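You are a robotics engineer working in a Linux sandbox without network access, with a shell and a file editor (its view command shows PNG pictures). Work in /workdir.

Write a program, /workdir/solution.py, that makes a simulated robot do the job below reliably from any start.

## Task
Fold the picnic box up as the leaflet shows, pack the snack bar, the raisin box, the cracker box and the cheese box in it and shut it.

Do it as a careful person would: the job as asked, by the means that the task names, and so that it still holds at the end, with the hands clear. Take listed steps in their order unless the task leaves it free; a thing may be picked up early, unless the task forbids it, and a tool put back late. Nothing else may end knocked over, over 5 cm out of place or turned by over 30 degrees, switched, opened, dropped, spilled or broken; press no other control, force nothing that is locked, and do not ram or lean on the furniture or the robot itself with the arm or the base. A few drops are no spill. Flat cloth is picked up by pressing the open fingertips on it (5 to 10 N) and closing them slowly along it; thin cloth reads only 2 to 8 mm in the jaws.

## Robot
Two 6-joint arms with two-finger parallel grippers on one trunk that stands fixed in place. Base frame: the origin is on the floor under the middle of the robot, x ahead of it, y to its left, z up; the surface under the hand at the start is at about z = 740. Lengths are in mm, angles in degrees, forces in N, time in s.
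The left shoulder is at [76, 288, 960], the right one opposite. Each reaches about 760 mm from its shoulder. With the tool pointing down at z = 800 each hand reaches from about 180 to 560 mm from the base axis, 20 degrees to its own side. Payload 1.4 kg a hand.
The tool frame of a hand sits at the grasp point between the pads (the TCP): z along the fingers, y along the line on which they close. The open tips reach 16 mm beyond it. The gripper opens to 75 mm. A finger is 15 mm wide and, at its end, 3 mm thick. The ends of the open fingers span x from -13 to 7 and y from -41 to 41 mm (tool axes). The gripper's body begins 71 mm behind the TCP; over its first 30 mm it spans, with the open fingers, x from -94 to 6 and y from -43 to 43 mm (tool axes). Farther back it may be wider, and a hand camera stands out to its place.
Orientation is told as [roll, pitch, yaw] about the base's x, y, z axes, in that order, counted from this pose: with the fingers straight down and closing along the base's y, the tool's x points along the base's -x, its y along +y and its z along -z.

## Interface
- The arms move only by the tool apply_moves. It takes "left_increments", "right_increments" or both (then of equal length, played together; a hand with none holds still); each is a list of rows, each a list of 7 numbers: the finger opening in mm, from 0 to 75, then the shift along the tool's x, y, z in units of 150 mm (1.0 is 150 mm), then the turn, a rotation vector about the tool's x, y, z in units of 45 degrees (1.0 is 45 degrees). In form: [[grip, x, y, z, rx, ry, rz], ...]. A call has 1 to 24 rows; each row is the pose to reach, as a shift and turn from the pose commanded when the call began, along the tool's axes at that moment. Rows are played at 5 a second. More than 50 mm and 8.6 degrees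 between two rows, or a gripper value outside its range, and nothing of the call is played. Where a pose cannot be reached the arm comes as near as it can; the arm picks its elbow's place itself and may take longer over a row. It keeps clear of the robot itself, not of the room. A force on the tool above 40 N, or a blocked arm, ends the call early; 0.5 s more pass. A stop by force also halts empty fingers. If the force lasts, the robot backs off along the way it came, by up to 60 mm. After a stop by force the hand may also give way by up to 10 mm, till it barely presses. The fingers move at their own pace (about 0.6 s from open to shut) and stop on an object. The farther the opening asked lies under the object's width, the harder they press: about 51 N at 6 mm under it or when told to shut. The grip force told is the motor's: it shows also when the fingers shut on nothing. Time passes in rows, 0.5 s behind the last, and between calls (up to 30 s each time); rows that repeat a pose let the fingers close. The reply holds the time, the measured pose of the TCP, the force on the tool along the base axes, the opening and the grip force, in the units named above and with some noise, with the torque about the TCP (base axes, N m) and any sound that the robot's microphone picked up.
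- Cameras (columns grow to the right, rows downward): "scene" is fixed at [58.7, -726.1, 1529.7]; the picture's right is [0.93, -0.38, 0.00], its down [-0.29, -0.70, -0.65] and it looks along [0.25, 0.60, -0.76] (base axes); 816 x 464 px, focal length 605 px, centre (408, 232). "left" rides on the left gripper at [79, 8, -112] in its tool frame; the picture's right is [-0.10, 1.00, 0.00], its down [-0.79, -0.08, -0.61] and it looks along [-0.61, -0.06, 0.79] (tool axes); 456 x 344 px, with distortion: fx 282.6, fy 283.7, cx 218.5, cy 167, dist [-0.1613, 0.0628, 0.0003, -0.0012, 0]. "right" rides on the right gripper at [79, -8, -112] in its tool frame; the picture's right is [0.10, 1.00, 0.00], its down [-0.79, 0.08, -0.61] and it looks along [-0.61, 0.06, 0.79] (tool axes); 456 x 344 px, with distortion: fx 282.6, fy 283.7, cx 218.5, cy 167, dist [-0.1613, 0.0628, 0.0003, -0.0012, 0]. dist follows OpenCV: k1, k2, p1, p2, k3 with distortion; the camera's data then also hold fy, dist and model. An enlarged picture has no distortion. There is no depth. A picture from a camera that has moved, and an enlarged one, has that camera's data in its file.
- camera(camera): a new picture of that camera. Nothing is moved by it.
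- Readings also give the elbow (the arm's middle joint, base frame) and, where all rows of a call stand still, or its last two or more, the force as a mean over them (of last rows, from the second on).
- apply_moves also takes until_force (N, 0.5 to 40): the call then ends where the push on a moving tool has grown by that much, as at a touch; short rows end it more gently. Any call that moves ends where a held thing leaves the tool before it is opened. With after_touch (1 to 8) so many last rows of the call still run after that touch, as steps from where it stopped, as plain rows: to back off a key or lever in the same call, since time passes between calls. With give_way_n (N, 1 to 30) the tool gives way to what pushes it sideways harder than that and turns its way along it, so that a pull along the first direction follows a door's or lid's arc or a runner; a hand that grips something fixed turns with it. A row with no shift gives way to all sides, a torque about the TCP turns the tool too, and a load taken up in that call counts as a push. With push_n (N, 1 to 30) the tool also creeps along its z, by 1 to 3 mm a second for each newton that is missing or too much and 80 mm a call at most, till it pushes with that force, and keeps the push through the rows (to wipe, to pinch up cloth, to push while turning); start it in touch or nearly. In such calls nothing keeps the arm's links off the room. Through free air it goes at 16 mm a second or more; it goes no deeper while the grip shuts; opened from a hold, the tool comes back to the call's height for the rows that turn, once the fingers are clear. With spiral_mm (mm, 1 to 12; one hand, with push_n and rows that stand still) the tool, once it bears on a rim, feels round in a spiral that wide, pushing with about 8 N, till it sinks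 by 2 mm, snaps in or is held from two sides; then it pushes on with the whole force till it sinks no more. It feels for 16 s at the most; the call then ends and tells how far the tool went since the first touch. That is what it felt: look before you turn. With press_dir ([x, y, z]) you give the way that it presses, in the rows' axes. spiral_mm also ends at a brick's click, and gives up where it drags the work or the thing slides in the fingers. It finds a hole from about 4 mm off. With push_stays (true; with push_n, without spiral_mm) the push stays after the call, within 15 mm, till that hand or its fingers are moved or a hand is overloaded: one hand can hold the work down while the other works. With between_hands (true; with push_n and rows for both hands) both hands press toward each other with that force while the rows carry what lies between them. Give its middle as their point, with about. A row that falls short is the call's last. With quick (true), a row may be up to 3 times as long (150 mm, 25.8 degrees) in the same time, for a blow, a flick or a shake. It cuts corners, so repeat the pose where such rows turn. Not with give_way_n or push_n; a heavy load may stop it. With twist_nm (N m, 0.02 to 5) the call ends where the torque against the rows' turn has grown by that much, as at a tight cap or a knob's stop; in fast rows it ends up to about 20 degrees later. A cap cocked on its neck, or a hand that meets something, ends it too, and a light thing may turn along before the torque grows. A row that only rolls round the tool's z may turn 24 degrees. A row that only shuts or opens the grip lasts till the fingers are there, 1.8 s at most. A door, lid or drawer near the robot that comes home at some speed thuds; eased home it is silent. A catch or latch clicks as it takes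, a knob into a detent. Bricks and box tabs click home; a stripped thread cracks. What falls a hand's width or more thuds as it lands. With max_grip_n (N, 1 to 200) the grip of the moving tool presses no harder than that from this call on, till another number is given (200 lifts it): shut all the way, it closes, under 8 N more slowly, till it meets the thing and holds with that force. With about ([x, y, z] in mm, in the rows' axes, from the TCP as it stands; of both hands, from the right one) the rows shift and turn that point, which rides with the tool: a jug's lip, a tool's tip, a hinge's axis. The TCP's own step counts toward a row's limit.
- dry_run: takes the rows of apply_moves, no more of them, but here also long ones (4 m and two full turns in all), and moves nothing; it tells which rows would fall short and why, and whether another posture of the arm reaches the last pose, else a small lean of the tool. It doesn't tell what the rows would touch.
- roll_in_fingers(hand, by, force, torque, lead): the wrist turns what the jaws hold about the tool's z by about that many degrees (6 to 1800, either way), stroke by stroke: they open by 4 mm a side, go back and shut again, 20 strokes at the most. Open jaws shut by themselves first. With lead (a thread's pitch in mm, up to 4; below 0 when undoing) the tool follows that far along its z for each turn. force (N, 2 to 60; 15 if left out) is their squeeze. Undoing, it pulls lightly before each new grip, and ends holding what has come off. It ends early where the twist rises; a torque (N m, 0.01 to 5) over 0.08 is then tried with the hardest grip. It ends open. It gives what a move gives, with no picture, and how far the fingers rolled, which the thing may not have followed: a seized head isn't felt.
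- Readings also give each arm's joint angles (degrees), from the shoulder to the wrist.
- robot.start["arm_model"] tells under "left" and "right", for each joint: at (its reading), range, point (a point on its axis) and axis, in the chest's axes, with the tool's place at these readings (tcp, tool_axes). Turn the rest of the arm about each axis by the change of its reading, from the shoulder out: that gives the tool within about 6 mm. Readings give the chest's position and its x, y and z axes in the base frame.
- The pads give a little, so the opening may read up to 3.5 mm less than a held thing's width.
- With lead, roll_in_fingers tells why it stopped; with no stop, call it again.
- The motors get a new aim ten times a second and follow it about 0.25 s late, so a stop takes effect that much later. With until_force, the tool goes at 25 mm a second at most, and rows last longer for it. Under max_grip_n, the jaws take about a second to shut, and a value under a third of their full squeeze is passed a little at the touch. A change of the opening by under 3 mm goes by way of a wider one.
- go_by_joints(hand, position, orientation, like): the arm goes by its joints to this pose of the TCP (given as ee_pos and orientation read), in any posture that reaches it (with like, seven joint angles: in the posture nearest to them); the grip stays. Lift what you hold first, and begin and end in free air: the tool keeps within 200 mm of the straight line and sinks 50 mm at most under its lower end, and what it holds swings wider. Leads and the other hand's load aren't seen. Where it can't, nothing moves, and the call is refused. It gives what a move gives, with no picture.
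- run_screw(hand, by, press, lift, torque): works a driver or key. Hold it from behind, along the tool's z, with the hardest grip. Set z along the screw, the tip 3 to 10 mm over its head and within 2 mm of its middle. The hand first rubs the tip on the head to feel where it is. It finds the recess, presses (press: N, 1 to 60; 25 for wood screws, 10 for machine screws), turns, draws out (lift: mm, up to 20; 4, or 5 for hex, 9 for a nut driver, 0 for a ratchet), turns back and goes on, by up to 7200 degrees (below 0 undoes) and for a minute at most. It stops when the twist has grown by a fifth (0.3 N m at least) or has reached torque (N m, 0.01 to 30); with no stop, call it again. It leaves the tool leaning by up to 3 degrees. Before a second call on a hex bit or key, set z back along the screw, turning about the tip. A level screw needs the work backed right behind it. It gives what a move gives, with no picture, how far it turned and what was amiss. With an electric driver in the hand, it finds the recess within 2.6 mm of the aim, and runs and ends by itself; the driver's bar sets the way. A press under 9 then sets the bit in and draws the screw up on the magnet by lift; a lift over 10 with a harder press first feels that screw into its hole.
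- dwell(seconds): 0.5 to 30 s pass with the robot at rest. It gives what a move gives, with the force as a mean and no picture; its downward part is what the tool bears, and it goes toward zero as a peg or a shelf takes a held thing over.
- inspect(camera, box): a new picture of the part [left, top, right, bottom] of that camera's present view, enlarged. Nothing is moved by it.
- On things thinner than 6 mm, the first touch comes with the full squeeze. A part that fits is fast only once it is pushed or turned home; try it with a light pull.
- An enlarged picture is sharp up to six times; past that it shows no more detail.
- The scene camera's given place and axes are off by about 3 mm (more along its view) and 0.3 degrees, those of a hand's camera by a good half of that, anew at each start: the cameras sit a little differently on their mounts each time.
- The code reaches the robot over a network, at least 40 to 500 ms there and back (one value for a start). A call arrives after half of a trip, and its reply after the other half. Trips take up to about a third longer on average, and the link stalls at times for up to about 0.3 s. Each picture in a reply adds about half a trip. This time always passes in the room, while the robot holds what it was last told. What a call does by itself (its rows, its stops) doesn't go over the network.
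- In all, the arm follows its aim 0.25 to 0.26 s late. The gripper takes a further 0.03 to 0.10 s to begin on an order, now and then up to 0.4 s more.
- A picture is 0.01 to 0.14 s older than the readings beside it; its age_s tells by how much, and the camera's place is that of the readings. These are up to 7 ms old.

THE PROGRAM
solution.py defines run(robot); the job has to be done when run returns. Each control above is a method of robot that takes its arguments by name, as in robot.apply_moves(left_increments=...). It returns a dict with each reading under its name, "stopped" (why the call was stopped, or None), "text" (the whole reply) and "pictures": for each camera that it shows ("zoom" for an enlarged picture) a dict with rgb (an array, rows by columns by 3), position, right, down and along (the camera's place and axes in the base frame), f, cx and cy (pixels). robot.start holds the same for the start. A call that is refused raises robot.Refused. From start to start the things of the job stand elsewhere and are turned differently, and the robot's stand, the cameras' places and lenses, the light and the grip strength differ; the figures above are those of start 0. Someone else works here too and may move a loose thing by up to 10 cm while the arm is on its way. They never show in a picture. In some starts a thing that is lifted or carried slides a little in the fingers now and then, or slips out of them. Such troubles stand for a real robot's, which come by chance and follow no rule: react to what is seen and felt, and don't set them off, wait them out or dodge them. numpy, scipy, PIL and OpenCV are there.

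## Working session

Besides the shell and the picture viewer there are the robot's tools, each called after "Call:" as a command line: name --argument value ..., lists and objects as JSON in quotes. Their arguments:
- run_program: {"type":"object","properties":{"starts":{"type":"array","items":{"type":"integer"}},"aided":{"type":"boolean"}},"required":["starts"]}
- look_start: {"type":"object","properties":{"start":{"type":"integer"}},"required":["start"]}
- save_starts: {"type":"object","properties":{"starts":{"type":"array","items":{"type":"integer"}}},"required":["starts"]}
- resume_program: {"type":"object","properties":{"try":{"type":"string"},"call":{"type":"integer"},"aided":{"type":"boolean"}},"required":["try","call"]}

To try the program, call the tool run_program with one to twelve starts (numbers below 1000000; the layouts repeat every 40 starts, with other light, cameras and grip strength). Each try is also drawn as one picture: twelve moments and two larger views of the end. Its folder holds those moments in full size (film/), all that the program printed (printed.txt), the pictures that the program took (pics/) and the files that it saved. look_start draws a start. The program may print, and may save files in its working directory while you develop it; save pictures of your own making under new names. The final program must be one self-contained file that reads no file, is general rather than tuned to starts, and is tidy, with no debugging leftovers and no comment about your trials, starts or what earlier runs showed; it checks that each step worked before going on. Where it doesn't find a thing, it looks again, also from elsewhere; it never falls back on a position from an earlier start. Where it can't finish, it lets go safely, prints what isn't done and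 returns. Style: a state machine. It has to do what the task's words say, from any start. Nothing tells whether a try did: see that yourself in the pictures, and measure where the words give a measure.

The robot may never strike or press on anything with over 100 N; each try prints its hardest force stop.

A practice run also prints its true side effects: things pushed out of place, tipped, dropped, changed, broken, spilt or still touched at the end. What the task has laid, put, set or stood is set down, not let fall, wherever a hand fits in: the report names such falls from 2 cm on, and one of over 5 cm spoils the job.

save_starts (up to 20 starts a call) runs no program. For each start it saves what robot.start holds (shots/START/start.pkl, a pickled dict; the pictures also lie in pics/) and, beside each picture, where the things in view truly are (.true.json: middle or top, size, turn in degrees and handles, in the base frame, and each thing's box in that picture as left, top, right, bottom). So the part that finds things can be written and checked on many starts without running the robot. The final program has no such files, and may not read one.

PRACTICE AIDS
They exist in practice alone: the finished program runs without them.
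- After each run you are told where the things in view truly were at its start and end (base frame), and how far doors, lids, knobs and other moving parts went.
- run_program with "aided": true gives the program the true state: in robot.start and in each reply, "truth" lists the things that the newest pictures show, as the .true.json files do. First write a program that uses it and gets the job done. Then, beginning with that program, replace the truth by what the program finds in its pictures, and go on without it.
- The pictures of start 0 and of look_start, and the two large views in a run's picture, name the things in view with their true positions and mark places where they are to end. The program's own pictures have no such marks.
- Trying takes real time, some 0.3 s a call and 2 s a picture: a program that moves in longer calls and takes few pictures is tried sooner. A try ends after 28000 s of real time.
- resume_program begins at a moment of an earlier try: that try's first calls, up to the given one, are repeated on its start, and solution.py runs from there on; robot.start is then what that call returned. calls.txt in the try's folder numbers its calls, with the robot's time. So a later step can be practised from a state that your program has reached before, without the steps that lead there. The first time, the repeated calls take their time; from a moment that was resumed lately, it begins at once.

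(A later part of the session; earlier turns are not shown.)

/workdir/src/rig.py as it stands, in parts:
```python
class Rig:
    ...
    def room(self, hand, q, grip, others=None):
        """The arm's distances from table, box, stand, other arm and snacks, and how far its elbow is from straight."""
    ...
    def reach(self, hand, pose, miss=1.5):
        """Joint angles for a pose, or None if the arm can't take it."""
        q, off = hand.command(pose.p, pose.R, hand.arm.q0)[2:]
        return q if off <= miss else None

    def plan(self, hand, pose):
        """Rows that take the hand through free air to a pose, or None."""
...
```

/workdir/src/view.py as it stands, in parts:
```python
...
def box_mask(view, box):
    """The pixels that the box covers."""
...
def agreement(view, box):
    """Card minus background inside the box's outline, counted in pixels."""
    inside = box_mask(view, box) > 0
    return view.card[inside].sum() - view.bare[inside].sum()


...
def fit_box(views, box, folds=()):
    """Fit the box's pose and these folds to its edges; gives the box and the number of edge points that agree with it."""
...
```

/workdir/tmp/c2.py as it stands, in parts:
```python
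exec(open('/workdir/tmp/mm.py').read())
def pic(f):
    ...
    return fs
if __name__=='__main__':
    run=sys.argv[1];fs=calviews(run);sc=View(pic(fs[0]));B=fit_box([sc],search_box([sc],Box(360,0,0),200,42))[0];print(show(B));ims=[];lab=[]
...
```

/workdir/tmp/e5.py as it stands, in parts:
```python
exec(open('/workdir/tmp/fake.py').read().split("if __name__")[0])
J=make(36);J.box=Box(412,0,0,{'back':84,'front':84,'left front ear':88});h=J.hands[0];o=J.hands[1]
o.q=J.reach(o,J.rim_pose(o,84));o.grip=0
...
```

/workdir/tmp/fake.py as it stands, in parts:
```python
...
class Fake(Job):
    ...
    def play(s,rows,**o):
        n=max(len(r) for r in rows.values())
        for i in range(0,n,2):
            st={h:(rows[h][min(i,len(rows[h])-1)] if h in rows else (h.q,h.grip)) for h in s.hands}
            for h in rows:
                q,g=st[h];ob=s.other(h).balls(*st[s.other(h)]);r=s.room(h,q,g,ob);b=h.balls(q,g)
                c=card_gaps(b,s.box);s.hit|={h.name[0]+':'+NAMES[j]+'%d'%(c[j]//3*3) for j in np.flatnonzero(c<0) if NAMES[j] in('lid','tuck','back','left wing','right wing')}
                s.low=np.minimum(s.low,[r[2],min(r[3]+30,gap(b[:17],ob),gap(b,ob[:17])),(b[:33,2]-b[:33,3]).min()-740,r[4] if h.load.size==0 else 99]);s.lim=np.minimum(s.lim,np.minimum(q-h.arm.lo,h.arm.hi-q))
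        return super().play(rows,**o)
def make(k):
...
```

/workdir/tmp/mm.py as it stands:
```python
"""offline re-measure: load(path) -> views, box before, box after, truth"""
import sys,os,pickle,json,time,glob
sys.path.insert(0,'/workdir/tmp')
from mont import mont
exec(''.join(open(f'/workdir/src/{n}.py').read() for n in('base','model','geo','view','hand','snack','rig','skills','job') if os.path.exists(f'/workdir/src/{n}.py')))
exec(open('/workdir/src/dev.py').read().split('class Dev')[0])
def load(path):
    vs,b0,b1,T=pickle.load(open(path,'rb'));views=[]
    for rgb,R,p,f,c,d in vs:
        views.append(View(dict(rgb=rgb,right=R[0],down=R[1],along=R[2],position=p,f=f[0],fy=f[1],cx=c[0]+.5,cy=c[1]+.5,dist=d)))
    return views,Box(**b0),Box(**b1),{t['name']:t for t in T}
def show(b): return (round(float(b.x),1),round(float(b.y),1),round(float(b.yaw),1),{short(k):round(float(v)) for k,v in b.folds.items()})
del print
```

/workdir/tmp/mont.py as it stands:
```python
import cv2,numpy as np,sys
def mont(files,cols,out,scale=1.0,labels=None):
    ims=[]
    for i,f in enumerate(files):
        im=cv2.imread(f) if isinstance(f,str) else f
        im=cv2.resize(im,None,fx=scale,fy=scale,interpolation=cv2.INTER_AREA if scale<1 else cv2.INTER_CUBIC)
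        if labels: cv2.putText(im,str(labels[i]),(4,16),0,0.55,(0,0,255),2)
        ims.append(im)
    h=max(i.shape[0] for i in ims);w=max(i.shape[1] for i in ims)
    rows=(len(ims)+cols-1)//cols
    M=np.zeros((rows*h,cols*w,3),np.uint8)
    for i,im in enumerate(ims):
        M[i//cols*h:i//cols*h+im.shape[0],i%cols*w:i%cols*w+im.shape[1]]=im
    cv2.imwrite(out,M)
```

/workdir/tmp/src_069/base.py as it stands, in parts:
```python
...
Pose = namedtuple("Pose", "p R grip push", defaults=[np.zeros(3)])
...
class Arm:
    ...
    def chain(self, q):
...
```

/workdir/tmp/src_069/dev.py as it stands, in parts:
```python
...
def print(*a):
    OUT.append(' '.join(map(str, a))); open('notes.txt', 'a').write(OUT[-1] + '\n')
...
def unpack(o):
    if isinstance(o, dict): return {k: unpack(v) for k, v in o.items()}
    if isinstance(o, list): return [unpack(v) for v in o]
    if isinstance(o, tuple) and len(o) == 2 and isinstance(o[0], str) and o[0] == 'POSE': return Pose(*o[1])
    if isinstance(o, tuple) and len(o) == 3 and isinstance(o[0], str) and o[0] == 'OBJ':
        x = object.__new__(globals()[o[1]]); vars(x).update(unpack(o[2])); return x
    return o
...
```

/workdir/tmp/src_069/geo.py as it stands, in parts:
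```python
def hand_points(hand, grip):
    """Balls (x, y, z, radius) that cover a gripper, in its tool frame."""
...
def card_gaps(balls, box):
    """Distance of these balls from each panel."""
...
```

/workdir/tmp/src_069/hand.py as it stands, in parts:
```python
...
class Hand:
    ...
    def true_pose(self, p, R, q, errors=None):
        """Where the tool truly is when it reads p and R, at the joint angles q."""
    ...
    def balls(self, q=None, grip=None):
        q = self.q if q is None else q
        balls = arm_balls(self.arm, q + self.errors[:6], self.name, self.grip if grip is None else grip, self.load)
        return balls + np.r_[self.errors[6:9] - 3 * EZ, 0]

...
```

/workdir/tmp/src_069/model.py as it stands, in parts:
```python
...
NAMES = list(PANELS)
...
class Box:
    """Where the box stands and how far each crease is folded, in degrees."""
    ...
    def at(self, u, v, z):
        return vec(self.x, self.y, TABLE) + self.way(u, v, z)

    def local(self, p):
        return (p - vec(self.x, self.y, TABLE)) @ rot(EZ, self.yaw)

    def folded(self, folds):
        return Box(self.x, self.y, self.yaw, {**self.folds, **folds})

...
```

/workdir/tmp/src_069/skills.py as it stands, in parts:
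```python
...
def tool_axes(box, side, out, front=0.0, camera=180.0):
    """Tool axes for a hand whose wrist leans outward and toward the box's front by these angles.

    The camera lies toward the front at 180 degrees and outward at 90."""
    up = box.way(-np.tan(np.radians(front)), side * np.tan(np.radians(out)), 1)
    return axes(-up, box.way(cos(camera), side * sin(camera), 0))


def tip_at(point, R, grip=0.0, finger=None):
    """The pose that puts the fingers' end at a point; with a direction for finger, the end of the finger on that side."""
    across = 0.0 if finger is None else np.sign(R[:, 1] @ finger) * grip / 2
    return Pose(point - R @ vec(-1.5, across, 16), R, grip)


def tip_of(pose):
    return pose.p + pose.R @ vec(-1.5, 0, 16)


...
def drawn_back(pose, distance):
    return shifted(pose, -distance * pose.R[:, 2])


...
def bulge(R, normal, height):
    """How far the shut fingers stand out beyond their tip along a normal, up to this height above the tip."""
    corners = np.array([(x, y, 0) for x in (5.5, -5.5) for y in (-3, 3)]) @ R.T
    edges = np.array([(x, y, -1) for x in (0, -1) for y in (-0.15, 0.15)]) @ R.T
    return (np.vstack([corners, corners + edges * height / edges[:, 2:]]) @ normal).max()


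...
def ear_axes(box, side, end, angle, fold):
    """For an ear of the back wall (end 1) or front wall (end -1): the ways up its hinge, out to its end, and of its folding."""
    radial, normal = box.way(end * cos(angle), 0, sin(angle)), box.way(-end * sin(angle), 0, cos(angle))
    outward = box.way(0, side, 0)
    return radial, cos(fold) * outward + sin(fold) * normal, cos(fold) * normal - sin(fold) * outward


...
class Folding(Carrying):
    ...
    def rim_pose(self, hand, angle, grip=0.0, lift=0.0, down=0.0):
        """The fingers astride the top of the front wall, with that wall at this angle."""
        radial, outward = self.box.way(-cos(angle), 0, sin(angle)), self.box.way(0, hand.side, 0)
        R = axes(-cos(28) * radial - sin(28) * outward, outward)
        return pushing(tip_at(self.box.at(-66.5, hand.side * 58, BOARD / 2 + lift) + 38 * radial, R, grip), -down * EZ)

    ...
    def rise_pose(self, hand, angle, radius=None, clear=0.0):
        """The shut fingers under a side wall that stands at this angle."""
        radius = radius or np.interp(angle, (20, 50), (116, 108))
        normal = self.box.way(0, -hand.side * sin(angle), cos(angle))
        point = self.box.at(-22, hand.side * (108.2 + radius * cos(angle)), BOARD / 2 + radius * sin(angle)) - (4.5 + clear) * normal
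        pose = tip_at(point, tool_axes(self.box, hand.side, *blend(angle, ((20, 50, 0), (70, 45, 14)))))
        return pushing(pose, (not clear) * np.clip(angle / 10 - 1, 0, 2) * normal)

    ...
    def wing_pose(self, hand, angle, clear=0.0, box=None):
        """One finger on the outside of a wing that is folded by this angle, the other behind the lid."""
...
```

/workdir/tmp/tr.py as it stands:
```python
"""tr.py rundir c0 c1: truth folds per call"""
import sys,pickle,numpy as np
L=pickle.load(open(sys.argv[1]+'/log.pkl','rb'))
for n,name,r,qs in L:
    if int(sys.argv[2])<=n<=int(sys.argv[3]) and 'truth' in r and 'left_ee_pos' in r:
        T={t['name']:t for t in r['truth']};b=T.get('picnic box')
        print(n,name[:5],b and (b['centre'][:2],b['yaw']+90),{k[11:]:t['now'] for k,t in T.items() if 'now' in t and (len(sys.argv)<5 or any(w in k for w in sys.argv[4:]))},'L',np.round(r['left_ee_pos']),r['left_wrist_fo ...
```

```bash
cd /workdir; for s in 44 46 47 48 51 52 56 58; do echo "-- $s"; grep -h -E " tab |squeezed|click" runs/069_start$s/notes.txt | cut -c1-105 | sed 's/| .*//'; done
```

```text
-- 44
204 tab 27.2 1.2 1.2 [225.9  65.1] open 32.0 0.0 [1, 0, 0]
205 squeezed -103.1 tip [-20, -103, 18] d [2, 2, 0] a 0 F [-1, 0, 0] H 10 
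205 tab 27.4 1.2 1.2 [225.6  65.5] open 2.0 52.1 [-1, 0, 0]
206 tab 8.1 1.2 1.2 [240.2  23.1] open 8.6 2.2 [0, 0, 6]
207 tab 19.8 1.1 1.1 [233.2  49.2] open 2.3 51.9 [1, 0, 1]
208 tab 2.8 1.1 1.1 [241.7  10.6] open 7.0 4.2 [1, 0, 18]
209 tab 15.4 0.9 1.0 [236.6  39.2] open 2.3 51.8 [0, 0, 0]
210 tab 13.3 0.9 1.0 [237.9  34.4] open 8.6 0.3 [-2, -2, 3]
Trying to roll over the right side wall: the tabs do not click.
243 tab 88.9 98.0 57.3 [74.8  6.3] open 32.0 0.8 [-3, -1, 2]
244 squeezed -104.5 tip [-20, -104, 18] d [2, 1, 1] a 0 F [1, 1, 2] H 14 
244 tab 90.0 69.0 111.1 [101.9   3.3] open 8.6 32.8 [1, 1, 2]
   ! 245 click, click
245 tab 90.4 80.0 100.3 [101.7   2. ] open 9.4 19.4 [-2, 0, 23]
248 tab 89.6 89.1 90.2 [100.5   1. ] open 4.7 0.1 [0, 0, 26]
280 tab 89.0 98.1 59.6 [77.2  5.1] open 29.6 0.8 [2, -1, 1]
281 squeezed 104.5 tip [-21, 104, 17] d [1, -1, 0] a 0 F [3, -1, 0] H 15 
281 tab 90.0 69.1 111.0 [101.9   3.3] open 8.6 52.0 [3, -1, 0]
   ! 282 click, click
282 tab 90.4 80.2 100.2 [101.8   1.9] open 9.0 23.6 [-1, 1, 26]
285 tab 90.0 94.1 86.3 [101.8   0.3] open 4.7 0.1 [0, 0, 25]
-- 46
197 tab 88.9 98.1 57.2 [74.8  6.3] open 32.1 1.4 [-2, 0, 1]
198 squeezed -103.6 tip [-21, -104, 19] d [1, 2, 1] a 0 F [0, 0, 2] H 14 
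198 tab 90.0 70.1 110.0 [101.8   3.1] open 8.4 57.5 [0, 0, 2]
199 tab 90.4 76.7 103.6 [101.8   2.3] open 8.9 25.2 [-2, -1, 19]
   ! 200 click, click
200 tab 90.4 80.0 100.4 [101.8   2. ] open 8.6 57.2 [-2, -2, 0]
201 tab 90.4 80.1 100.3 [101.8   1.9] open 9.1 20.1 [0, 0, 21]
204 tab 90.4 94.0 86.4 [101.8   0.3] open 4.2 0.4 [0, 0, 27]
230 tab 89.0 97.8 58.4 [75.7  5.9] open 32.1 0.3 [-2, 0, 2]
231 squeezed 103.2 tip [-20, 103, 18] d [2, -2, 0] a 0 F [2, -3, 0] H 16 
231 tab 90.0 69.9 110.2 [101.8   3.2] open 8.4 57.4 [2, -3, 0]
   ! 232 click, click
232 tab 90.3 79.8 100.6 [101.9   2. ] open 9.3 10.5 [-1, 1, 11]
235 tab 90.4 93.4 87.0 [101.8   0.3] open 4.6 0.1 [0, 0, 26]
-- 47
213 tab 89.0 98.0 60.4 [77.9  4.8] open 29.4 1.3 [-4, -3, 2]
214 squeezed -103.2 tip [-21, -103, 18] d [1, 2, 0] a 0 F [-2, 0, -1] H 15 
214 tab 90.0 69.7 110.4 [101.8   3.2] open 8.2 50.2 [-2, 0, -1]
   ! 215 click, click
215 tab 90.3 80.0 100.3 [101.7   2. ] open 9.2 8.1 [1, 0, 9]
218 tab 90.4 87.4 92.0 [100.6   1.1] open 5.0 0.5 [0, 0, 27]
244 tab 89.0 98.0 57.6 [75.1  6.1] open 31.7 1.0 [-3, 2, 3]
245 squeezed 104.0 tip [-21, 104, 19] d [1, -1, 1] a 0 F [-1, 0, 1] H 15 
245 tab 89.9 71.6 108.5 [101.8   3. ] open 8.6 43.2 [-1, 0, 1]
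   ! 246 click, click
246 tab 90.4 80.0 100.3 [101.7   2. ] open 9.2 7.0 [0, 0, 9]
249 tab 90.4 91.6 87.8 [100.6   0.6] open 5.0 0.5 [0, 0, 26]
-- 48
193 tab 89.0 98.2 57.5 [75.2  6. ] open 31.7 1.2 [0, 0, 2]
194 squeezed -105.2 tip [-21, -105, 18] d [1, 0, 0] a 0 F [3, 1, 2] H 14 
194 tab 90.0 70.3 109.8 [101.8   3.1] open 8.6 43.6 [3, 1, 2]
   ! 195 click, click
195 tab 90.4 80.3 100.0 [101.7   1.9] open 9.4 7.4 [0, 0, 12]
198 tab 89.7 94.9 85.5 [101.8   0.2] open 4.7 0.1 [0, 0, 27]
224 tab 88.9 98.2 56.9 [74.6  6.4] open 32.0 1.2 [-2, 1, 3]
225 squeezed 105.3 tip [-20, 105, 19] d [2, 0, 1] a 0 F [-1, 1, 1] H 15 
225 tab 90.0 72.1 108.1 [101.9   2.9] open 8.6 48.7 [-1, 1, 1]
   ! 226 click, click
226 tab 90.4 80.1 100.3 [101.8   1.9] open 8.8 27.5 [-4, 2, 27]
229 tab 89.9 94.6 85.8 [101.8   0.3] open 3.9 0.2 [-2, 0, 25]
-- 51
195 tab 88.9 97.9 57.0 [74.4  6.5] open 32.1 0.8 [1, 1, 2]
196 squeezed -104.6 tip [-21, -105, 19] d [1, 1, 1] a 0 F [-1, -1, 3] H 11 
196 tab 90.0 69.6 110.5 [101.8   3.2] open 8.6 35.3 [-1, -1, 3]
   ! 197 click, click
197 tab 90.4 79.7 100.6 [101.7   2. ] open 9.3 8.3 [1, 1, 10]
200 tab 90.4 94.0 86.4 [101.8   0.3] open 3.2 0.3 [-1, -1, 25]
226 tab 89.0 97.9 57.5 [74.9  6.2] open 31.5 0.2 [0, 0, 2]
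227 squeezed 103.4 tip [-24, 103, 18] d [-2, -2, 0] a 0 F [0, 0, 0] H 14 
227 tab 90.0 70.0 110.1 [101.8   3.2] open 8.6 45.4 [0, 0, 0]
   ! 228 click, click
228 tab 90.4 80.3 100.0 [101.7   1.9] open 8.9 24.1 [-2, 0, 27]
231 tab 90.2 94.4 86.0 [101.8   0.2] open 4.2 0.1 [-1, 0, 25]
-- 52
206 tab 89.0 98.1 58.5 [76.1  5.6] open 31.3 0.5 [-1, -1, 1]
207 squeezed -105.4 tip [-23, -105, 17] d [-1, 0, -1] a 0 F [1, 2, 0] H 22 
207 tab 89.9 71.1 109.1 [101.9   3. ] open 8.5 56.4 [1, 2, 0]
   ! 208 click, click
208 tab 90.3 81.2 99.1 [101.7   1.8] open 9.4 5.2 [-3, 0, 8]
211 tab 90.4 85.3 94.0 [100.5   1.3] open 3.6 0.6 [0, -1, 26]
237 tab 89.0 97.5 59.1 [76.1  5.7] open 31.7 0.4 [-4, 1, 2]
238 squeezed 104.5 tip [-23, 105, 16] d [-1, -1, -2] a 0 F [1, -2, 0] H 17 
238 tab 90.0 68.8 111.3 [101.9   3.3] open 8.3 56.6 [1, -2, 0]
   ! 239 click, click
239 tab 90.3 81.1 99.3 [101.8   1.8] open 9.4 6.2 [-1, 0, 9]
243 tab 90.4 94.0 86.4 [101.8   0.3] open 3.1 0.0 [0, 0, 26]
-- 56
266 tab 89.0 98.0 58.1 [75.6  5.9] open 31.3 0.8 [-4, -1, 4]
267 squeezed -103.7 tip [-21, -104, 19] d [1, 2, 1] a 0 F [2, 2, 1] H 16 
267 tab 90.0 70.3 109.8 [101.8   3.1] open 8.5 46.8 [2, 2, 1]
   ! 268 click, click
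268 tab 90.4 79.5 100.8 [101.7   2. ] open 9.0 22.9 [-2, 0, 25]
271 tab 90.4 94.0 86.4 [101.8   0.3] open 4.1 0.2 [-1, 0, 27]
297 tab 88.9 98.1 57.0 [74.6  6.4] open 31.6 1.1 [-2, 0, 2]
298 squeezed 103.3 tip [-21, 103, 19] d [1, -2, 1] a 0 F [0, 0, 1] H 16 
298 tab 90.0 68.1 111.9 [101.8   3.4] open 8.6 39.3 [0, 0, 1]
   ! 299 click, click
299 tab 90.3 80.6 99.7 [101.7   1.9] open 9.0 18.8 [-2, 1, 26]
302 tab 89.6 93.3 87.1 [101.7   0.4] open 4.6 0.0 [-1, 0, 25]
-- 58
188 tab 88.9 98.2 56.5 [74.2  6.6] open 31.9 1.3 [-3, -1, 3]
189 squeezed -103.8 tip [-20, -104, 19] d [2, 1, 1] a 0 F [2, 3, 3] H 15 
189 tab 89.9 71.3 108.9 [101.9   3. ] open 8.4 55.1 [2, 3, 3]
190 tab 90.4 78.0 102.3 [101.8   2.2] open 8.7 32.8 [-2, 0, 27]
   ! 191 click, click
191 tab 90.3 80.9 99.5 [101.8   1.9] open 8.7 56.3 [-2, -1, 0]
192 tab 90.4 81.4 98.9 [101.7   1.8] open 9.5 22.8 [-2, -1, 29]
209 tab 90.3 87.1 92.2 [100.5   1.1] open 3.9 0.0 [0, 0, 26]
241 tab 88.9 96.3 59.8 [75.6  6.1] open 31.6 0.8 [-1, 0, 4]
242 squeezed 106.2 tip [-22, 106, 16] d [0, 1, -1] a 0 F [-1, 0, 1] H 17 
242 tab 90.0 68.4 111.6 [101.8   3.3] open 8.4 55.8 [-1, 0, 1]
243 tab 90.4 70.6 109.5 [101.8   3. ] open 8.7 31.0 [-2, 0, 27]
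244 tab 90.4 68.6 111.4 [101.8   3.3] open 8.7 55.9 [2, 0, 0]
   ! 245 click, click
245 tab 90.4 80.3 100.1 [101.8   1.9] open 9.0 20.4 [-2, 0, 27]
248 tab 90.0 88.9 91.6 [101.9   0.9] open 3.4 0.1 [1, 0, 27]
```

```bash
cd /workdir; sed -n '/== right_side/,/Trying/p' runs/069_start44/notes.txt | head -14| cut -c1-190 | sed 's/L[FB]E[0-9]* *//g'; python3 tmp/tr.py runs/069_start44 197 203 'right outer' 'right inner' | cut -c1-200
```

```text
== right_side 182 t 378.9
186 rim 2.3 tip [-21, -263, 33] d [1, 0, 0] a 0 F [0, 0, 0] H 6 | 418 5 6 fr84 ba82 RFE88
187 measure 154 est 412.3 5.0 5.4 {} mis 0.0 | 418 5 6 fr84 ba82 RFE88
190 under tip [-21, -227, 26] d [1, -2, -2] a 0 F [4, -1, -3] H 9 | 417 7 6 RI5 fr84 RT6 RO10 RFE88 RBE78 ba81
190 follow [409.7, 7.2, 5.5] tip [-19, -229, 26] d [1, -2, -2] a 0 F [4, -1, -3] H 9 | 417 7 6 RI5 fr84 RT6 RO10 RFE88 RBE78 ba81
192 upright tip [-22, -110, 110] d [0, 2, 1] a 0 F [3, -2, 0] H 7 | 417 9 6 RI6 RT7 fr83 RFE88 RO84 RBE88 
193 follow [408.8, 8.0, 5.5] tip [-21, -230, 84] d [0, 0, 0] a 0 F [-5, 2, 1] H 8 | 417 9 6 fr83 RO38 RFE88 RBE78 ba79
195 measure 100 est 412.0 6.0 4.7 {'RO': 40} mis 0.008 | 417 9 6 fr83 RFE88 RO38 ba79
197 nudged tip [69, -138, 150] d [4, 1, 1] a 0 F [5, -1, 0] H 9 | 416 9 6 RW3 fr83 ba87 RBE79 li3
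200 follow [408.6, 8.0, 5.4] tip [-22, -111, 111] d [-1, 3, 2] a 1 F [3, 0, 0] H 6 | 416 9 6 fr83 RFE88 RO28 RBE79 ba87
201 upright tip [-22, -110, 111] d [0, 3, 2] a 0 F [-4, 0, 0] H 10 | 416 9 6 fr87 RFE88 RO28 RBE79 ba87
203 held tip [-26, -111, 36] d [-4, -14, -13] a 3 F [0, 0, 1] H 9 | 416 9 6 RFE78 RO27 fr87 RBE79 ba87
204 tab 27.2 1.2 1.2 [225.9  65.1] open 32.0 0.0 [1, 0, 0]
205 squeezed -103.1 tip [-20, -103, 18] d [2, 2, 0] a 0 F [-1, 0, 0] H 10 | 416 9 6 RFE90 RO27 RBE79 fr87 ba87
197 apply ([416.0, 9.0], 6.0) {'right inner wall': 1.3} L [333.  61. 796.] [-0.4, 1.8, 9.1] R [ 498. -142.  901.] [5.9, -1.4, -0.7]
198 apply ([416.0, 9.0], 6.0) {'right inner wall': 1.3} L [333.  61. 796.] [-0.9, 1.7, 7.2] R [ 592. -177.  895.] [0.4, 1.7, -3.3]
199 apply ([416.0, 9.0], 6.0) {'right inner wall': 1.3, 'right outer wall': 27.5} L [333.  61. 796.] [0.1, 0.2, 7.9] R [ 414. -242.  838.] [1.2, -0.1, 0.2]
200 apply ([416.0, 9.0], 6.0) {'right inner wall': 1.3, 'right outer wall': 27.5} L [333.  61. 796.] [0.4, 0.1, 6.6] R [ 400. -117.  866.] [3.1, 0.3, -0.5]
201 apply ([416.0, 9.0], 6.0) {'right inner wall': 1.3, 'right outer wall': 27.5} L [337.  63. 795.] [-2.9, 0.4, 10.2] R [ 399. -115.  866.] [-4.5, 0.0, 0.5]
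202 apply ([416.0, 9.0], 6.0) {'right outer wall': 27.0, 'right inner wall': 1.2} L [337.  63. 795.] [-1.7, 0.3, 10.0] R [ 394. -112.  793.] [0.8, 0.1, 1.1]
203 dwell ([416.0, 9.0], 6.0) {'right outer wall': 27.0, 'right inner wall': 1.2} L [337.  63. 795.] [-1.7, 0.0, 9.9] R [ 394. -112.  793.] [0.9, 0.7, 1.2]
```

```bash
cd /workdir; cat > tmp/pl.py <<'E'
exec(open('/workdir/tmp/mm.py').read())
def restore(f):
    n, state, d = pickle.loads(zlib.decompress(base64.b64decode(open(f).read()))); job = object.__new__(Job); vars(job).update(unpack(d)); return job
if __name__=='__main__':
    J=restore('runs/069_start44/snap_right_side_182.txt');log={n:(r,q) for n,_,r,q in pickle.load(open('runs/069_start44/log.pkl','rb'))}
    J.box=load('runs/069_start44/m195.pkl')[2];print(show(J.box))
    for h,q in zip(J.hands,log[198][1]): h.q=q;h.aim=h.arm.chain(q)[:2];h.goal=None
    h=J.hands[1];h.grip=48;J.hands[0].grip=0
    goal=drawn_back(J.rise_pose(h,J.box.folds['right outer'],clear=14),40)
    rows=J.plan(h,goal);i=NAMES.index('right inner')
    for q,g in [(h.q,48)]+rows:
        p,R=h.arm.chain(q)[:2];print(q.round(),J.box.local(tip_of(Pose(*h.true_pose(p,R,q),g))).round(),round(g),card_gaps(h.balls(q,g),J.box)[i].round(),J.room(h,q,g).round())
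    print(log[199][0]['text'][:600])
E
python3 tmp/pl.py; grep -E "^19[89] " runs/069_start44/calls.txt | cut -c1-300
```

```text
198 412.6 s apply_moves
199 415.6 s apply_movesTraceback (most recent call last):
  File "/workdir/tmp/pl.py", line 5, in <module>
    J=restore('runs/069_start44/snap_right_side_182.txt');log={n:(r,q) for n,_,r,q in pickle.load(open('runs/069_start44/log.pkl','rb'))}
  File "/workdir/tmp/pl.py", line 3, in restore
    n, state, d = pickle.loads(zlib.decompress(base64.b64decode(open(f).read()))); job = object.__new__(Job); vars(job).update(unpack(d)); return job
                                                                                                                               ^^^^^^
NameError: name 'unpack' is not defined. Did you mean: 'Snack'?
```

```bash
cd /workdir; sed -i '1a exec("def pack(o):"+open("/workdir/src/dev.py").read().split("def pack(o):")[1].split("def snap")[0])' tmp/pl.py; python3 tmp/pl.py
```

```text
(412.0, 6.0, 4.7, {'fl': 0, 'fr': 84, 'ba': 84, 'li': 0, 'tu': 0, 'LFE': 131, 'LBE': 87, 'LW': 0, 'LO': 0, 'LT': 0, 'LI': 0, 'RFE': 121, 'RBE': 66, 'RW': 0, 'RO': 40, 'RT': 0, 'RI': 0})
[ -1.  74.  19.  86.  24. -79.] [ 147. -179.  148.] 48 83.0 [111.  45. 195. 263. 154.  15.]
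[ -2.  71.  27.  83.  26. -73.] [ 138. -189.  140.] 43 74.0 [110.  47. 202. 267. 141.  23.]
[ -3.  67.  34.  79.  28. -66.] [ 127. -198.  133.] 38 67.0 [110.  49. 208. 270. 129.  30.]
[ -4.  64.  42.  76.  29. -60.] [ 114. -206.  126.] 34 54.0 [111.  52. 215. 271. 121.  38.]
[ -5.  61.  50.  73.  31. -54.] [  99. -213.  120.] 29 43.0 [112.  43. 222. 271. 117.  46.]
[ -5.  58.  57.  69.  33. -48.] [  83. -219.  114.] 24 32.0 [106.  32. 228. 269. 120.  53.]
[ -6.  54.  65.  66.  35. -42.] [  64. -225.  108.] 19 28.0 [100.  28. 234. 267. 123.  61.]
[ -7.  51.  72.  63.  36. -36.] [  44. -229.  102.] 14 27.0 [ 96.  27. 232. 264. 121.  68.]
[ -8.  48.  80.  59.  38. -30.] [  22. -232.   96.] 10 26.0 [ 91.  26. 207. 260. 122.  76.]
[ -9.  44.  87.  56.  40. -24.] [  -1. -233.   91.] 5 24.0 [ 88.  24. 182. 257. 129.  83.]
[-10.  41.  95.  53.  42. -17.] [ -25. -234.   86.] 0 25.0 [ 84.  25. 158. 255. 134.  91.]
time_s: 415.6
left_ee_pos: [333.0, 60.7, 795.6]
left_orientation: [7.9, -30.8, -87.1]
left_wrist_force: [0.1, 0.2, 7.9]
left_wrist_torque: [-0.01, -0.07, 0.0]
left_opening: 2.3
left_finger_force: 52.0
left_joint angles: [38.0, 19.4, 0.0, 131.0, 2.4, 72.9, -42.7]
left_elbow: [144.9, 234.0, 1208.8]
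right_ee_pos: [414.2, -241.9, 837.8]
right_orientation: [48.9, -4.9, 1.9]
right_wrist_force: [1.2, -0.1, 0.2]
right_wrist_torque: [0.08, -0.08, 0.01]
right_opening: 0.0
right_finger_force: 39.9
right_joint angles: [-9.5, 41.5, 0.0, 94.4, 52.3, 41.5, -17.3]
right_elbow: [252.2, -331.9, 1158.0]
right jo
```

```bash
cd /workdir; cat > tmp/pl2.py <<'E'
exec(open('/workdir/tmp/pl.py').read().split("if __name__")[0])
J=restore('runs/069_start44/snap_right_side_182.txt');log={n:(r,q) for n,_,r,q in pickle.load(open('runs/069_start44/log.pkl','rb'))}
J.box=load('runs/069_start44/m195.pkl')[2]
for h,q in zip(J.hands,log[195][1]): h.q=q;h.aim=h.arm.chain(q)[:2];h.goal=None
h=J.hands[1];h.grip=75;J.hands[0].grip=0
goal=drawn_back(J.wing_pose(h,0,box=J.box.folded({'back':68})),45)
rows=J.plan(h,goal);i=NAMES.index('right inner')
for q,g in [(h.q,75)]+rows:
    p,R=h.arm.chain(q)[:2];print(q.round(),J.box.local(tip_of(Pose(*h.true_pose(p,R,q),g))).round(),round(g),card_gaps(h.balls(q,g),J.box)[i].round(),J.room(h,q,g).round())
for n in range(193,200): print(n,log[n][0].get('time_s'),log[n][0].get('right_ee_pos'),{t['name'][11:]:t['now'] for t in log[n][0]['truth'] if 'right' in t['name'] and 'now' in t})
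E
python3 tmp/pl2.py; for s in 46 47 48 51 52 56 58 54; do n=$(grep -h nudged runs/069_start$s/notes.txt | head -1 | cut -d' ' -f1); python3 tmp/tr.py runs/069_start$s $((n-4)) $((n+2)) 'right outer' | grep -o "^[0-9]*\|outer wall': [0-9.]*" | tr '\n' ' '; echo; done
```

```text
[ 21.  15. 106.  52.  75. -58.] [ -61. -171.  138.] 75 57.0 [137.  57. 173. 120. 231. 102.]
[ 17.  22.  95.  55.  68. -61.] [ -23. -164.  144.] 71 64.0 [142.  43. 214. 123. 226.  91.]
[ 13.  29.  85.  58.  61. -63.] [  15. -163.  149.] 67 68.0 [146.  23. 253. 144. 221.  81.]
[  9.  37.  74.  62.  53. -66.] [  51. -168.  153.] 63 71.0 [150.  21. 266. 176. 203.  70.]
[  5.  44.  64.  65.  46. -68.] [  85. -178.  157.] 60 83.0 [154.  26. 254. 214. 184.  60.]
[  1.  51.  53.  69.  39. -71.] [ 116. -194.  160.] 56 80.0 [157.  35. 241. 253. 165.  49.]
[ -4.  58.  42.  72.  32. -73.] [ 142. -215.  162.] 52 83.0 [146.  65. 227. 287. 144.  38.]
[ -8.  66.  32.  75.  25. -76.] [ 162. -241.  165.] 48 92.0 [130.  92. 211. 320. 123.  28.]
[ -4.  69.  28.  77.  24. -79.] [ 162. -210.  151.] 48 83.0 [116.  76. 205. 297. 137.  24.]
[ -1.  73.  24.  79.  24. -81.] [ 160. -179.  138.] 48 77.0 [102.  56. 198. 273. 156.  20.]
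193 399.4 [413.9, -236.5, 836.3] {'right inner wall': 1.4, 'right wall top': 1.3, 'right outer wall': 38.3, 'right front ear': 87.8, 'right back ear': 77.7}
194 402.9 [372.9, -171.0, 894.8] {'right inner wall': 1.4, 'right wall top': 1.3, 'right front ear': 87.8, 'right outer wall': 38.3, 'right lid wing': -1.4}
195 None None {'right inner wall': 1.4, 'right wall top': 1.3, 'right front ear': 87.8, 'right outer wall': 38.3, 'right lid wing': -1.4}
196 406.2 [592.8, -176.3, 888.4] {'right lid wing': -1.4, 'right inner wall': 1.4, 'right back ear': 77.7, 'right wall top': 1.3, 'right front ear': 87.8}
197 409.6 [498.0, -141.7, 900.8] {'right lid wing': 3.3, 'right inner wall': 1.3, 'right back ear': 79.3}
198 412.6 [591.7, -176.9, 894.6] {'right lid wing': 1.4, 'right front ear': 87.8, 'right inner wall': 1.3}
199 415.6 [414.2, -241.9, 837.8] {'right inner wall': 1.3, 'right wall top': 1.2, 'right outer wall': 27.5, 'right front ear': 87.8, 'right lid wing': 1.4, 'right back ear': 79.2}
186 outer wall': 38.8 187 outer wall': 38.8 189 190 191 192 outer wall': 34.6 
202 outer wall': 38.1 203 outer wall': 38.1 205 206 outer wall': 34.8 207 208 outer wall': 34.8 
182 outer wall': 39.4 183 outer wall': 39.4 185 186 outer wall': 36.6 187 188 outer wall': 36.6 
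184 outer wall': 39.4 185 outer wall': 39.4 187 188 outer wall': 34.8 189 190 outer wall': 34.8 
191 outer wall': 38.6 192 outer wall': 38.6 194 195 outer wall': 36.7 196 197 outer wall': 36.7 
255 outer wall': 38.7 256 outer wall': 38.7 258 259 outer wall': 35.9 260 261 outer wall': 35.9 
177 outer wall': 38.8 178 outer wall': 38.8 180 181 182 183 outer wall': 36.3 
206 outer wall': 39.5 207 outer wall': 39.5 209 210 211 212 
```

```bash
cd /workdir; cat > tmp/e7.py <<'E'
exec(open('/workdir/tmp/fake.py').read().split("if __name__")[0])
import itertools
J=make(36);J.box=Box(412,0,0,{'back':82,'front':84,'left front ear':88});h=J.hands[0];o=J.hands[1]
o.q=J.reach(o,J.rim_pose(o,84));o.grip=0
idx=[NAMES.index(n) for n in('left wing','lid','back','left front ear','front')]
def pose(angle,lean,clear=0):
    R=tool_axes(J.box,1,*lean);radial,along,normal=ear_axes(J.box,1,1,82,angle)
    point=J.box.at(66.5,105,1.5)+36*radial+43*along;b=bulge(R,normal,13)
    return tip_at(point-(b+1.5+clear)*normal,R),b
H=hand_points('left',0)
def cl(angle,lean):
    p,b=pose(angle,lean,10*(angle<-20));B=np.c_[H[:,:3]@p.R.T+p.p,H[:,3]]
    return card_gaps(B,J.box)[idx].min(),b,(B[:9,2]-B[:9,3]).min()-740
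for a in (-26,-12,0,12,24,36,48,60,80):
    print('ear',a)
    for out in (50,58,64):
        for front in (12,20,28):
            print('  ',out,front,' '.join('%3d/%2d'%cl(a,(out,front,c))[:2] for c in (60,75,90,105,120,135,150,180)),'tab %d'%cl(a,(out,front,88))[2])
E
python3 tmp/e7.py
```

```text
ear -26
   50 12  -4/18 -10/16 -12/16 -11/17  10/16  19/15  20/16  25/19 tab 35
   50 20  -2/20  -8/17  -8/18  -2/18   0/18  13/17  16/18  20/20 tab 38
   50 28   0/23  -4/20 -10/20 -12/20 -10/20   7/18  14/20  14/23 tab 42
   58 12   5/22  -2/19  -7/19   4/19  28/18  33/18  32/20  37/23 tab 14
   58 20   6/24  -2/21  -5/21  -1/21  20/19  29/20  29/22  33/25 tab 18
   58 28   7/26   0/23  -6/24  -7/23   9/21  23/21  26/24  28/27 tab 23
   64 12  15/26   4/23  -2/23  21/21  39/20  42/23  42/25  47/28 tab 0
   64 20  14/28   6/25   0/25  11/23  34/21  40/25  40/27  44/30 tab 3
   64 28  14/30   5/28  -9/28   5/25  29/23  37/27  37/30  40/33 tab 8
ear -12
   50 12  11/20   4/15  -9/13  -7/14   5/14  23/13  29/13  32/14 tab 38
   50 20  13/22   7/17  -2/14  -2/15  -1/16  18/15  27/14  30/16 tab 41
   50 28  14/25   9/19   3/16 -11/17  -3/17  10/17  26/16  29/19 tab 45
   58 12  20/22  13/16   0/14   7/15  29/15  40/14  43/13  43/16 tab 18
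   58 20  21/25  15/19   5/16   0/17  21/17  37/16  42/16  42/19 tab 21
   58 28  21/27  16/21   9/18   5/19  15/18  33/17  39/18  40/21 tab 26
   64 12  28/25  22/18  12/16  24/17  42/16  43/15  44/16  45/19 tab 2
   64 20  27/28  23/21  12/18  14/18  38/17  43/16  44/19  45/22 tab 6
   64 28  27/31  23/23  16/21   9/21  33/19  44/18  45/21  47/25 tab 11
ear 0
   50 12  20/20  12/15   2/10  -5/10   4/11  23/11  32/11  37/10 tab 40
   50 20  21/22  15/17   7/12  -4/12   3/13  18/13  31/12  38/12 tab 43
   50 28  23/25  18/20  11/15   0/14  -5/15  12/15  29/14  39/14 tab 46
   58 12  28/21  21/16   9/10   7/11  26/12  39/11  43/11  42/10 tab 19
   58 20  29/24  23/19  16/12   8/13  23/13  36/13  43/12  43/12 tab 23
   58 28  30/27  25/21  18/15   8/15  16/15  33/15  42/14  43/15 tab 28
   64 12  36/24  28/18  19/10  21/12  37/12  43/11  43/10  43/10 tab 4
   64 20  36/27  30/20  23/13  18/13  34/13  43/13  43/12  43/13 tab 8
   64 28  36/30  31/23  24/15  20/15  31/15  44/14  43/14  44/16 tab 13
ear 12
   50 12  28/19  19/15   7/10   0/ 7   5/ 8  19/ 8  30/ 8  40/ 7 tab 41
   50 20  31/21  23/17  15/12  -1/ 8   0/10  15/10  30/10  41/ 9 tab 44
   50 28  32/24  27/20  19/15  12/10   4/11  15/12  28/12  42/10 tab 47
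   58 12  36/20  28/15  17/10  10/ 7  22/ 8  33/ 8  40/ 7  42/ 6 tab 20
   58 20  37/22  31/18  22/12  13/ 8  20/ 9  31/ 9  40/ 9  42/ 8 tab 24
   58 28  37/25  33/20  25/15  15/10  16/11  30/11  40/11  43/ 9 tab 29
   64 12  41/21  35/16  25/ 9  21/ 6  32/ 7  40/ 7  43/ 6  42/ 6 tab 5
   64 20  42/24  37/19  27/12  23/ 8  30/ 9  40/ 9  43/ 8  43/ 7 tab 9
   64 28  42/27  38/21  30/15  24/ 9  29/11  40/10  43/10  43/ 8 tab 15
ear 24
   50 12  36/17  27/14  11/10  -3/ 5  -1/ 5  13/ 5  25/ 6  38/ 6 tab 42
   50 20  37/19  32/16  22/12   7/ 7   2/ 6  14/ 7  25/ 7  40/ 6 tab 45
   50 28  38/23  34/19  28/15  19/10   8/ 7  12/ 9  25/ 9  41/ 8 tab 49
   58 12  41/17  35/14  23/ 9  12/ 3  17/ 4  28/ 5  36/ 6  42/ 6 tab 22
   58 20  43/20  37/16  28/11  13/ 5  15/ 5  27/ 6  36/ 6  42/ 6 tab 26
   58 28  44/23  39/19  33/14  22/ 8  17/ 7  27/ 7  36/ 7  42/ 6 tab 30
   64 12  45/18  40/14  28/ 8  21/ 3  28/ 5  37/ 5  41/ 6  42/ 5 tab 7
   64 20  46/20  41/16  32/11  23/ 3  28/ 5  36/ 5  42/ 6  42/ 6 tab 11
   64 28  46/23  43/19  36/13  26/ 5  28/ 5  36/ 6  42/ 6  42/ 6 tab 16
ear 36
   50 12  42/14  35/12  17/ 9   0/ 5  -2/ 3  10/ 4  20/ 5  36/ 6 tab 44
   50 20  43/17  38/15  30/11  15/ 7   5/ 3   8/ 4  21/ 5  37/ 6 tab 47
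   50 28  44/20  41/17  35/14  25/ 9   8/ 4   9/ 5  23/ 6  38/ 6 tab 50
   58 12  44/14  40/12  28/ 8   9/ 3  12/ 4  24/ 5  31/ 5  41/ 5 tab 23
   58 20  45/16  43/14  34/10  16/ 4  13/ 3  24/ 5  32/ 5  42/ 6 tab 27
   58 28  46/19  44/16  38/12  28/ 7  20/ 3  25/ 5  33/ 5  42/ 6 tab 32
   64 12  44/14  43/11  32/ 7  21/ 2  25/ 4  32/ 5  38/ 5  42/ 5 tab 8
   64 20  45/16  44/13  38/ 9  22/ 3  26/ 4  33/ 5  39/ 5  42/ 5 tab 12
   64 28  46/19  45/15  41/11  29/ 5  26/ 4  33/ 5  40/ 5  42/ 5 tab 18
ear 48
   50 12  42/11  40/10  23/ 8   7/ 5   2/ 2   3/ 4  14/ 4  31/ 5 tab 45
   50 20  43/13  43/12  37/10  16/ 6   1/ 3   2/ 4  16/ 5  32/ 5 tab 48
   50 28  45/16  44/15  41/12  30/ 9  12/ 4   9/ 3  19/ 5  35/ 6 tab 52
   58 12  42/10  42/ 9  31/ 6   7/ 3   7/ 3  19/ 4  26/ 4  37/ 5 tab 25
   58 20  43/12  43/11  39/ 8  19/ 4  12/ 3  21/ 4  28/ 5  39/ 5 tab 29
   58 28  44/14  44/13  43/10  32/ 6  17/ 2  21/ 4  29/ 5  40/ 5 tab 33
   64 12  42/ 9  42/ 8  36/ 5  16/ 3  20/ 3  28/ 4  34/ 4  40/ 5 tab 9
   64 20  43/11  42/ 9  42/ 7  20/ 3  20/ 3  29/ 4  35/ 5  42/ 5 tab 14
   64 28  44/13  43/11  42/ 9  31/ 4  23/ 3  30/ 4  36/ 5  42/ 5 tab 19
ear 60
   50 12  38/ 8  40/ 8  28/ 7   5/ 4  -5/ 3  -5/ 3   7/ 4  25/ 4 tab 46
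   50 20  36/ 9  38/ 9  40/ 8  18/ 6   1/ 3   0/ 3  11/ 4  27/ 5 tab 49
   50 28  36/12  35/11  38/10  36/ 8  16/ 4  12/ 3  12/ 4  30/ 5 tab 53
   58 12  40/ 6  40/ 6  33/ 5   8/ 3   3/ 2  12/ 3  19/ 4  32/ 4 tab 26
   58 20  39/ 7  39/ 7  41/ 6  23/ 4  11/ 2  13/ 3  21/ 4  34/ 4 tab 30
   58 28  38/ 9  37/ 9  40/ 8  34/ 5  14/ 3  15/ 3  25/ 4  36/ 5 tab 35
   64 12  40/ 4  40/ 4  38/ 4  11/ 3  12/ 2  22/ 3  27/ 4  36/ 4 tab 10
   64 20  40/ 5  40/ 5  40/ 4  20/ 3  15/ 2  23/ 3  29/ 4  38/ 4 tab 15
   64 28  40/ 7  39/ 7  41/ 6  34/ 4  22/ 2  27/ 4  32/ 4  39/ 4 tab 20
ear 80
   50 12  24/ 4  28/ 4  30/ 4   5/ 4  -7/ 3  -6/ 2  -3/ 2  12/ 3 tab 47
   50 20  21/ 5  24/ 4  30/ 5  23/ 4   6/ 3  -1/ 2  -4/ 2  16/ 3 tab 50
   50 28  18/ 6  21/ 5  26/ 5  32/ 5  17/ 4   3/ 3   2/ 2  21/ 4 tab 54
   58 12  26/ 3  28/ 3  33/ 3   8/ 3  -1/ 2  -3/ 2   7/ 2  20/ 3 tab 27
   58 20  23/ 3  25/ 3  31/ 3  18/ 3   0/ 3   0/ 2  10/ 2  23/ 3 tab 31
   58 28  20/ 4  22/ 3  27/ 4  34/ 4  11/ 3   8/ 2  13/ 2  27/ 3 tab 36
   64 12  27/ 3  29/ 3  34/ 3   6/ 2   0/ 2   9/ 1  16/ 2  25/ 2 tab 11
   64 20  25/ 3  26/ 3  32/ 3  20/ 3   8/ 2  10/ 1  19/ 2  27/ 3 tab 16
   64 28  22/ 3  23/ 3  29/ 3  31/ 3  11/ 2  12/ 2  22/ 2  30/ 3 tab 21
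```

```bash
cd /workdir; cat > tmp/e8.py <<'E'
exec(open('/workdir/tmp/mm.py').read())
for d in sorted(glob.glob('/workdir/runs/%s_start*'%sys.argv[1])):
    L=open(d+'/notes.txt').read().split('\n');out=[]
    log=pickle.load(open(d+'/log.pkl','rb'));known={};at={}
    for n,_,r,_ in log: known.update({t['name'][11:]:t.get('now') for t in r.get('truth',[])});at[n]=dict(known)
    on=False
    for l in L:
        if l.startswith('=='): st=l.split()[1];side=st.split('_')[0]
        if 'ears' in st and ' measure' in l:
            n=int(l.split()[0]);views,b0,b1,T=load(d+'/m%03d.pkl'%n)
            b0=b0.folded({k:(83 if at[n].get(k,0)>60 else at[n].get(k,0)) for k in NAMES if 'ear' in k})
            b=fit_box(views,b0)[0];t=T['picnic box']
            out.append('[%.0f %.0f %.1f]'%(b.x-t['centre'][0],b.y-t['centre'][1],b.yaw-t['yaw']-90))
            for e in (' front ear',' back ear'):
                A=lambda a:agreement(views[0],b.folded({side+e:a}));N=lambda a:box_mask(views[0],b.folded({side+e:a})).sum()*1.
                out.append('%s%d:'%(e[1],at[n][side+e])+','.join('%d/%d'%(A(a)-A(83),N(a)-N(83)) for a in (-15,15,45)))
    print(d[-2:],*out)
E
python3 tmp/e8.py 069
```

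```text
40
44 [-7 4 -0.4] f86:-1625/1701,1/53,0/0 b81:-2144/2490,-517/802,0/0 [-5 -2 -0.5] f87:-777/974,0/0,0/0 b77:-2591/2640,-1174/1298,0/1 [-4 -1 -0.8] f87:-1924/2059,-97/258,0/0 b77:-2503/2563,-1132/1236,0/1
46 [2 2 -0.5] f87:-1653/1723,-5/38,0/0 b79:-2237/2537,-545/859,0/0 [2 -4 0.3] f87:-915/1058,0/0,0/0 b76:-2595/2654,-1093/1304,0/1
47 [-2 2 -0.7] f87:-1575/1596,-2/13,0/0 b80:-2155/2563,-476/952,0/0 [1 -5 0.8] f85:-721/835,0/0,0/0 b68:-2593/2669,-1216/1424,-20/48 [4 -4 -1.8] f85:-959/1089,0/0,0/0 b78:-2714/2808,-1116/1399,0/0
48 [4 0 0.3] f85:-1387/1590,15/15,0/0 b81:-2114/2469,-657/856,0/0 [2 -3 0.3] f89:-901/1099,0/0,0/0 b77:-2558/2619,-1106/1203,0/0
50 [5 -3 -0.5] f88:-777/931,0/0,0/0 b72:-2391/2502,-1052/1239,0/0 [3 -6 0.3] f86:-828/1014,0/0,0/0 b81:-2317/2357,-909/979,0/0
51 [-0 1 -0.2] f90:-1672/1713,-9/50,0/0 b82:-2200/2581,-579/869,0/0 [-2 -3 -0.3] f87:-788/914,0/0,0/0 b74:-2442/2520,-1092/1272,0/1
52 [-5 1 0.2] f87:-773/926,0/0,0/0 b75:-2561/2665,-1229/1433,0/47 [-4 2 -0.1] f87:-1805/1921,-57/178,0/0 b75:-2545/2628,-1268/1409,0/41 [-8 1 0.2] f87:-936/1020,0/0,0/0 b81:-2313/2462,-830/1069,0/0
54 [3 -1 -0.2] f88:-1467/1649,13/23,0/0 b81:-2137/2582,-664/958,0/0 [0 -5 -0.2] f86:-1080/1182,0/0,0/0 b79:-2643/2718,-1035/1306,0/0 [3 -4 -0.3] f86:-2252/2343,-319/530,0/0 b79:-2612/2653,-1122/1217,0/0 [2 -3 -0.1] f86:-2247/2334,-328/487,0/0 b79:-2603/2643,-1085/1182,0/0
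55 [3 -1 0.1] f87:-847/980,0/0,0/0 b72:-2483/2640,-1071/1319,0/0 [1 -3 0.4] f86:-1786/1787,-113/117,0/0 b81:-2325/2460,-504/740,0/0
56 [-5 5 0.2] f86:-1600/1612,-25/37,0/0 b79:-2227/2531,-498/953,0/0 [-1 4 0.5] f87:-1113/1208,0/1,0/0 b77:-2571/2700,-1061/1336,0/0
58 [-0 2 0.2] f88:-836/1001,0/0,0/0 b76:-2453/2570,-1045/1280,0/0 [-2 -2 0.7] f86:-1742/1766,-77/101,0/0 b79:-2455/2512,-666/771,0/0
```

```bash
cd /workdir; for s in 44 47 51 52 58; do sed -n '/== left_ears/,/== right_side/p' runs/069_start$s/notes.txt | grep -E "rim|creased" | head -6| cut -c1-150 | sed 's/[LR][OTIW][0-9-][0-9]* *//g'; echo; done
```

```text
140 rim 2.3 tip [-118, 195, 48] d [0, 0, 0] a 0 F [0, 0, 0] H 11 | 413 4 4 RFE-4 fr84 ba84 RBE-20
143 creased tip [-44, 73, 41] d [-5, -2, 1] a 1 F [0, 1, 2] H 12 | 413 4 4 LFE152 RFE-4 fr84 LBE-8 ba84
148 creased tip [47, 71, 45] d [5, -2, 5] a 1 F [-1, 1, 1] H 11 | 413 3 4 LBE143 RFE-4 fr84 LFE87 ba81
158 rim 2.3 tip [-111, -192, 58] d [1, 1, 0] a 0 F [0, 0, 0] H 11 | 413 7 4 LFE87 fr83 RFE-4 LBE82 ba81
162 creased tip [-45, -73, 40] d [-6, 2, -1] a 1 F [2, 0, -1] H 12 | 413 7 4 RFE154 LFE87 fr83 LBE82 RBE-20 ba81
167 creased tip [48, -70, 46] d [6, 2, 5] a 1 F [-1, 0, 0] H 10 | 416 10 6 RBE137 LFE87 fr83 RFE88 ba83 LBE82

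144 rim 2.6 tip [-119, 196, 47] d [-1, 1, 0] a 0 F [1, 0, -1] H 13 | 404 4 3 RFE-4 fr84 ba83
147 creased tip [-45, 73, 41] d [-6, -2, 0] a 1 F [-1, 1, 0] H 15 | 404 4 3 LFE153 RFE-4 fr84 LBE-9 ba83
152 creased tip [47, 70, 47] d [4, -2, 6] a 1 F [-1, 1, 2] H 14 | 406 4 3 LBE142 RFE-4 fr84 LFE87 ba82
162 rim 2.6 tip [-110, -192, 58] d [1, 0, 0] a 0 F [-1, 0, 0] H 17 | 404 7 2 LFE87 fr83 RFE-4 LBE80 ba82
166 creased tip [-44, -73, 39] d [-5, 2, -1] a 1 F [2, 0, 0] H 15 | 404 7 2 RFE151 LFE87 fr84 LBE80 RBE-19
171 creased tip [48, -70, 46] d [5, 3, 6] a 1 F [-1, 0, 1] H 14 | 411 15 7 RBE121 LFE87 fr84 RFE86 ba78 LBE80

146 rim 2.5 tip [-119, 196, 48] d [-1, 1, 1] a 0 F [2, 0, -1] H 10 | 404 8 4 RFE-4 fr84 ba83 RBE-20
149 creased tip [-48, 72, 40] d [-9, -2, -1] a 1 F [2, 0, -1] H 11 | 404 8 4 LFE157 RFE-4 fr84 LBE-10 ba83
154 creased tip [46, 70, 46] d [3, -2, 6] a 2 F [-1, 1, 1] H 10 | 404 8 4 LBE144 RFE-4 fr84 LFE90 ba82
164 rim 2.5 tip [-110, -192, 58] d [2, 0, 0] a 0 F [0, 0, 0] H 8 | 403 10 4 LFE90 fr83 RFE-4 LBE82 ba81
168 creased tip [-45, -72, 40] d [-6, 3, -1] a 1 F [-1, -1, 1] H 8 | 403 11 4 RFE152 LFE90 fr83 LBE82 RBE-20 ba81
173 creased tip [47, -69, 47] d [5, 3, 6] a 1 F [-1, 0, 1] H 10 | 407 18 7 RBE130 LFE90 fr83 RFE87 ba82 LBE82

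144 rim 2.3 tip [-121, 194, 47] d [0, 1, 2] a 0 F [0, 0, 0] H 16 | 410 -2 -4 fr84 LFE-4 ba83 RBE-9
148 creased tip [-45, 73, 41] d [-6, -2, 0] a 1 F [4, 0, 0] H 17 | 410 -2 -4 LFE154 fr84 LBE-20 ba83
153 creased tip [47, 69, 47] d [5, -4, 6] a 1 F [-1, 1, 1] H 16 | 414 -7 -7 LBE133 fr84 LFE87 ba82
172 rim 2.5 tip [-119, -194, 46] d [0, 1, 1] a 0 F [0, 0, 2] H 13 | 415 -4 -7 LFE87 fr84 LBE75 ba82
175 creased tip [-46, -73, 40] d [-7, 1, 0] a 1 F [2, 0, -1] H 14 | 415 -4 -7 RFE154 LFE87 fr84 LBE75 RBE-9
180 creased tip [47, -70, 46] d [5, 3, 5] a 1 F [-1, -2, 1] H 14 | 417 -3 -6 RBE143 LFE87 fr84 RFE88 ba84

140 rim 2.5 tip [-120, 192, 43] d [0, 0, -3] a 0 F [0, 1, 0] H 10 | 406 -5 -4 fr83 LFE-4 ba84 RBE-10
143 creased tip [-45, 73, 40] d [-6, -2, -1] a 1 F [3, 0, -1] H 10 | 406 -5 -4 LFE155 fr84 LBE-20 ba84
148 creased tip [48, 70, 46] d [6, -3, 5] a 1 F [-2, 1, 2] H 12 | 409 -10 -6 LBE135 fr84 LFE89 ba83
158 rim 2.5 tip [-108, -195, 59] d [1, 1, 1] a 0 F [-1, 0, 1] H 11 | 409 -10 -6 LFE89 fr83 LBE77 ba82
161 creased tip [-44, -73, 41] d [-6, 1, 1] a 1 F [0, 0, 0] H 14 | 409 -10 -6 RFE151 LFE89 fr83 LBE77 RBE-10
166 creased tip [49, -71, 47] d [7, 2, 7] a 1 F [-1, 0, 1] H 13 | 410 -9 -5 RBE139 LFE89 fr83 RFE86 ba81
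```

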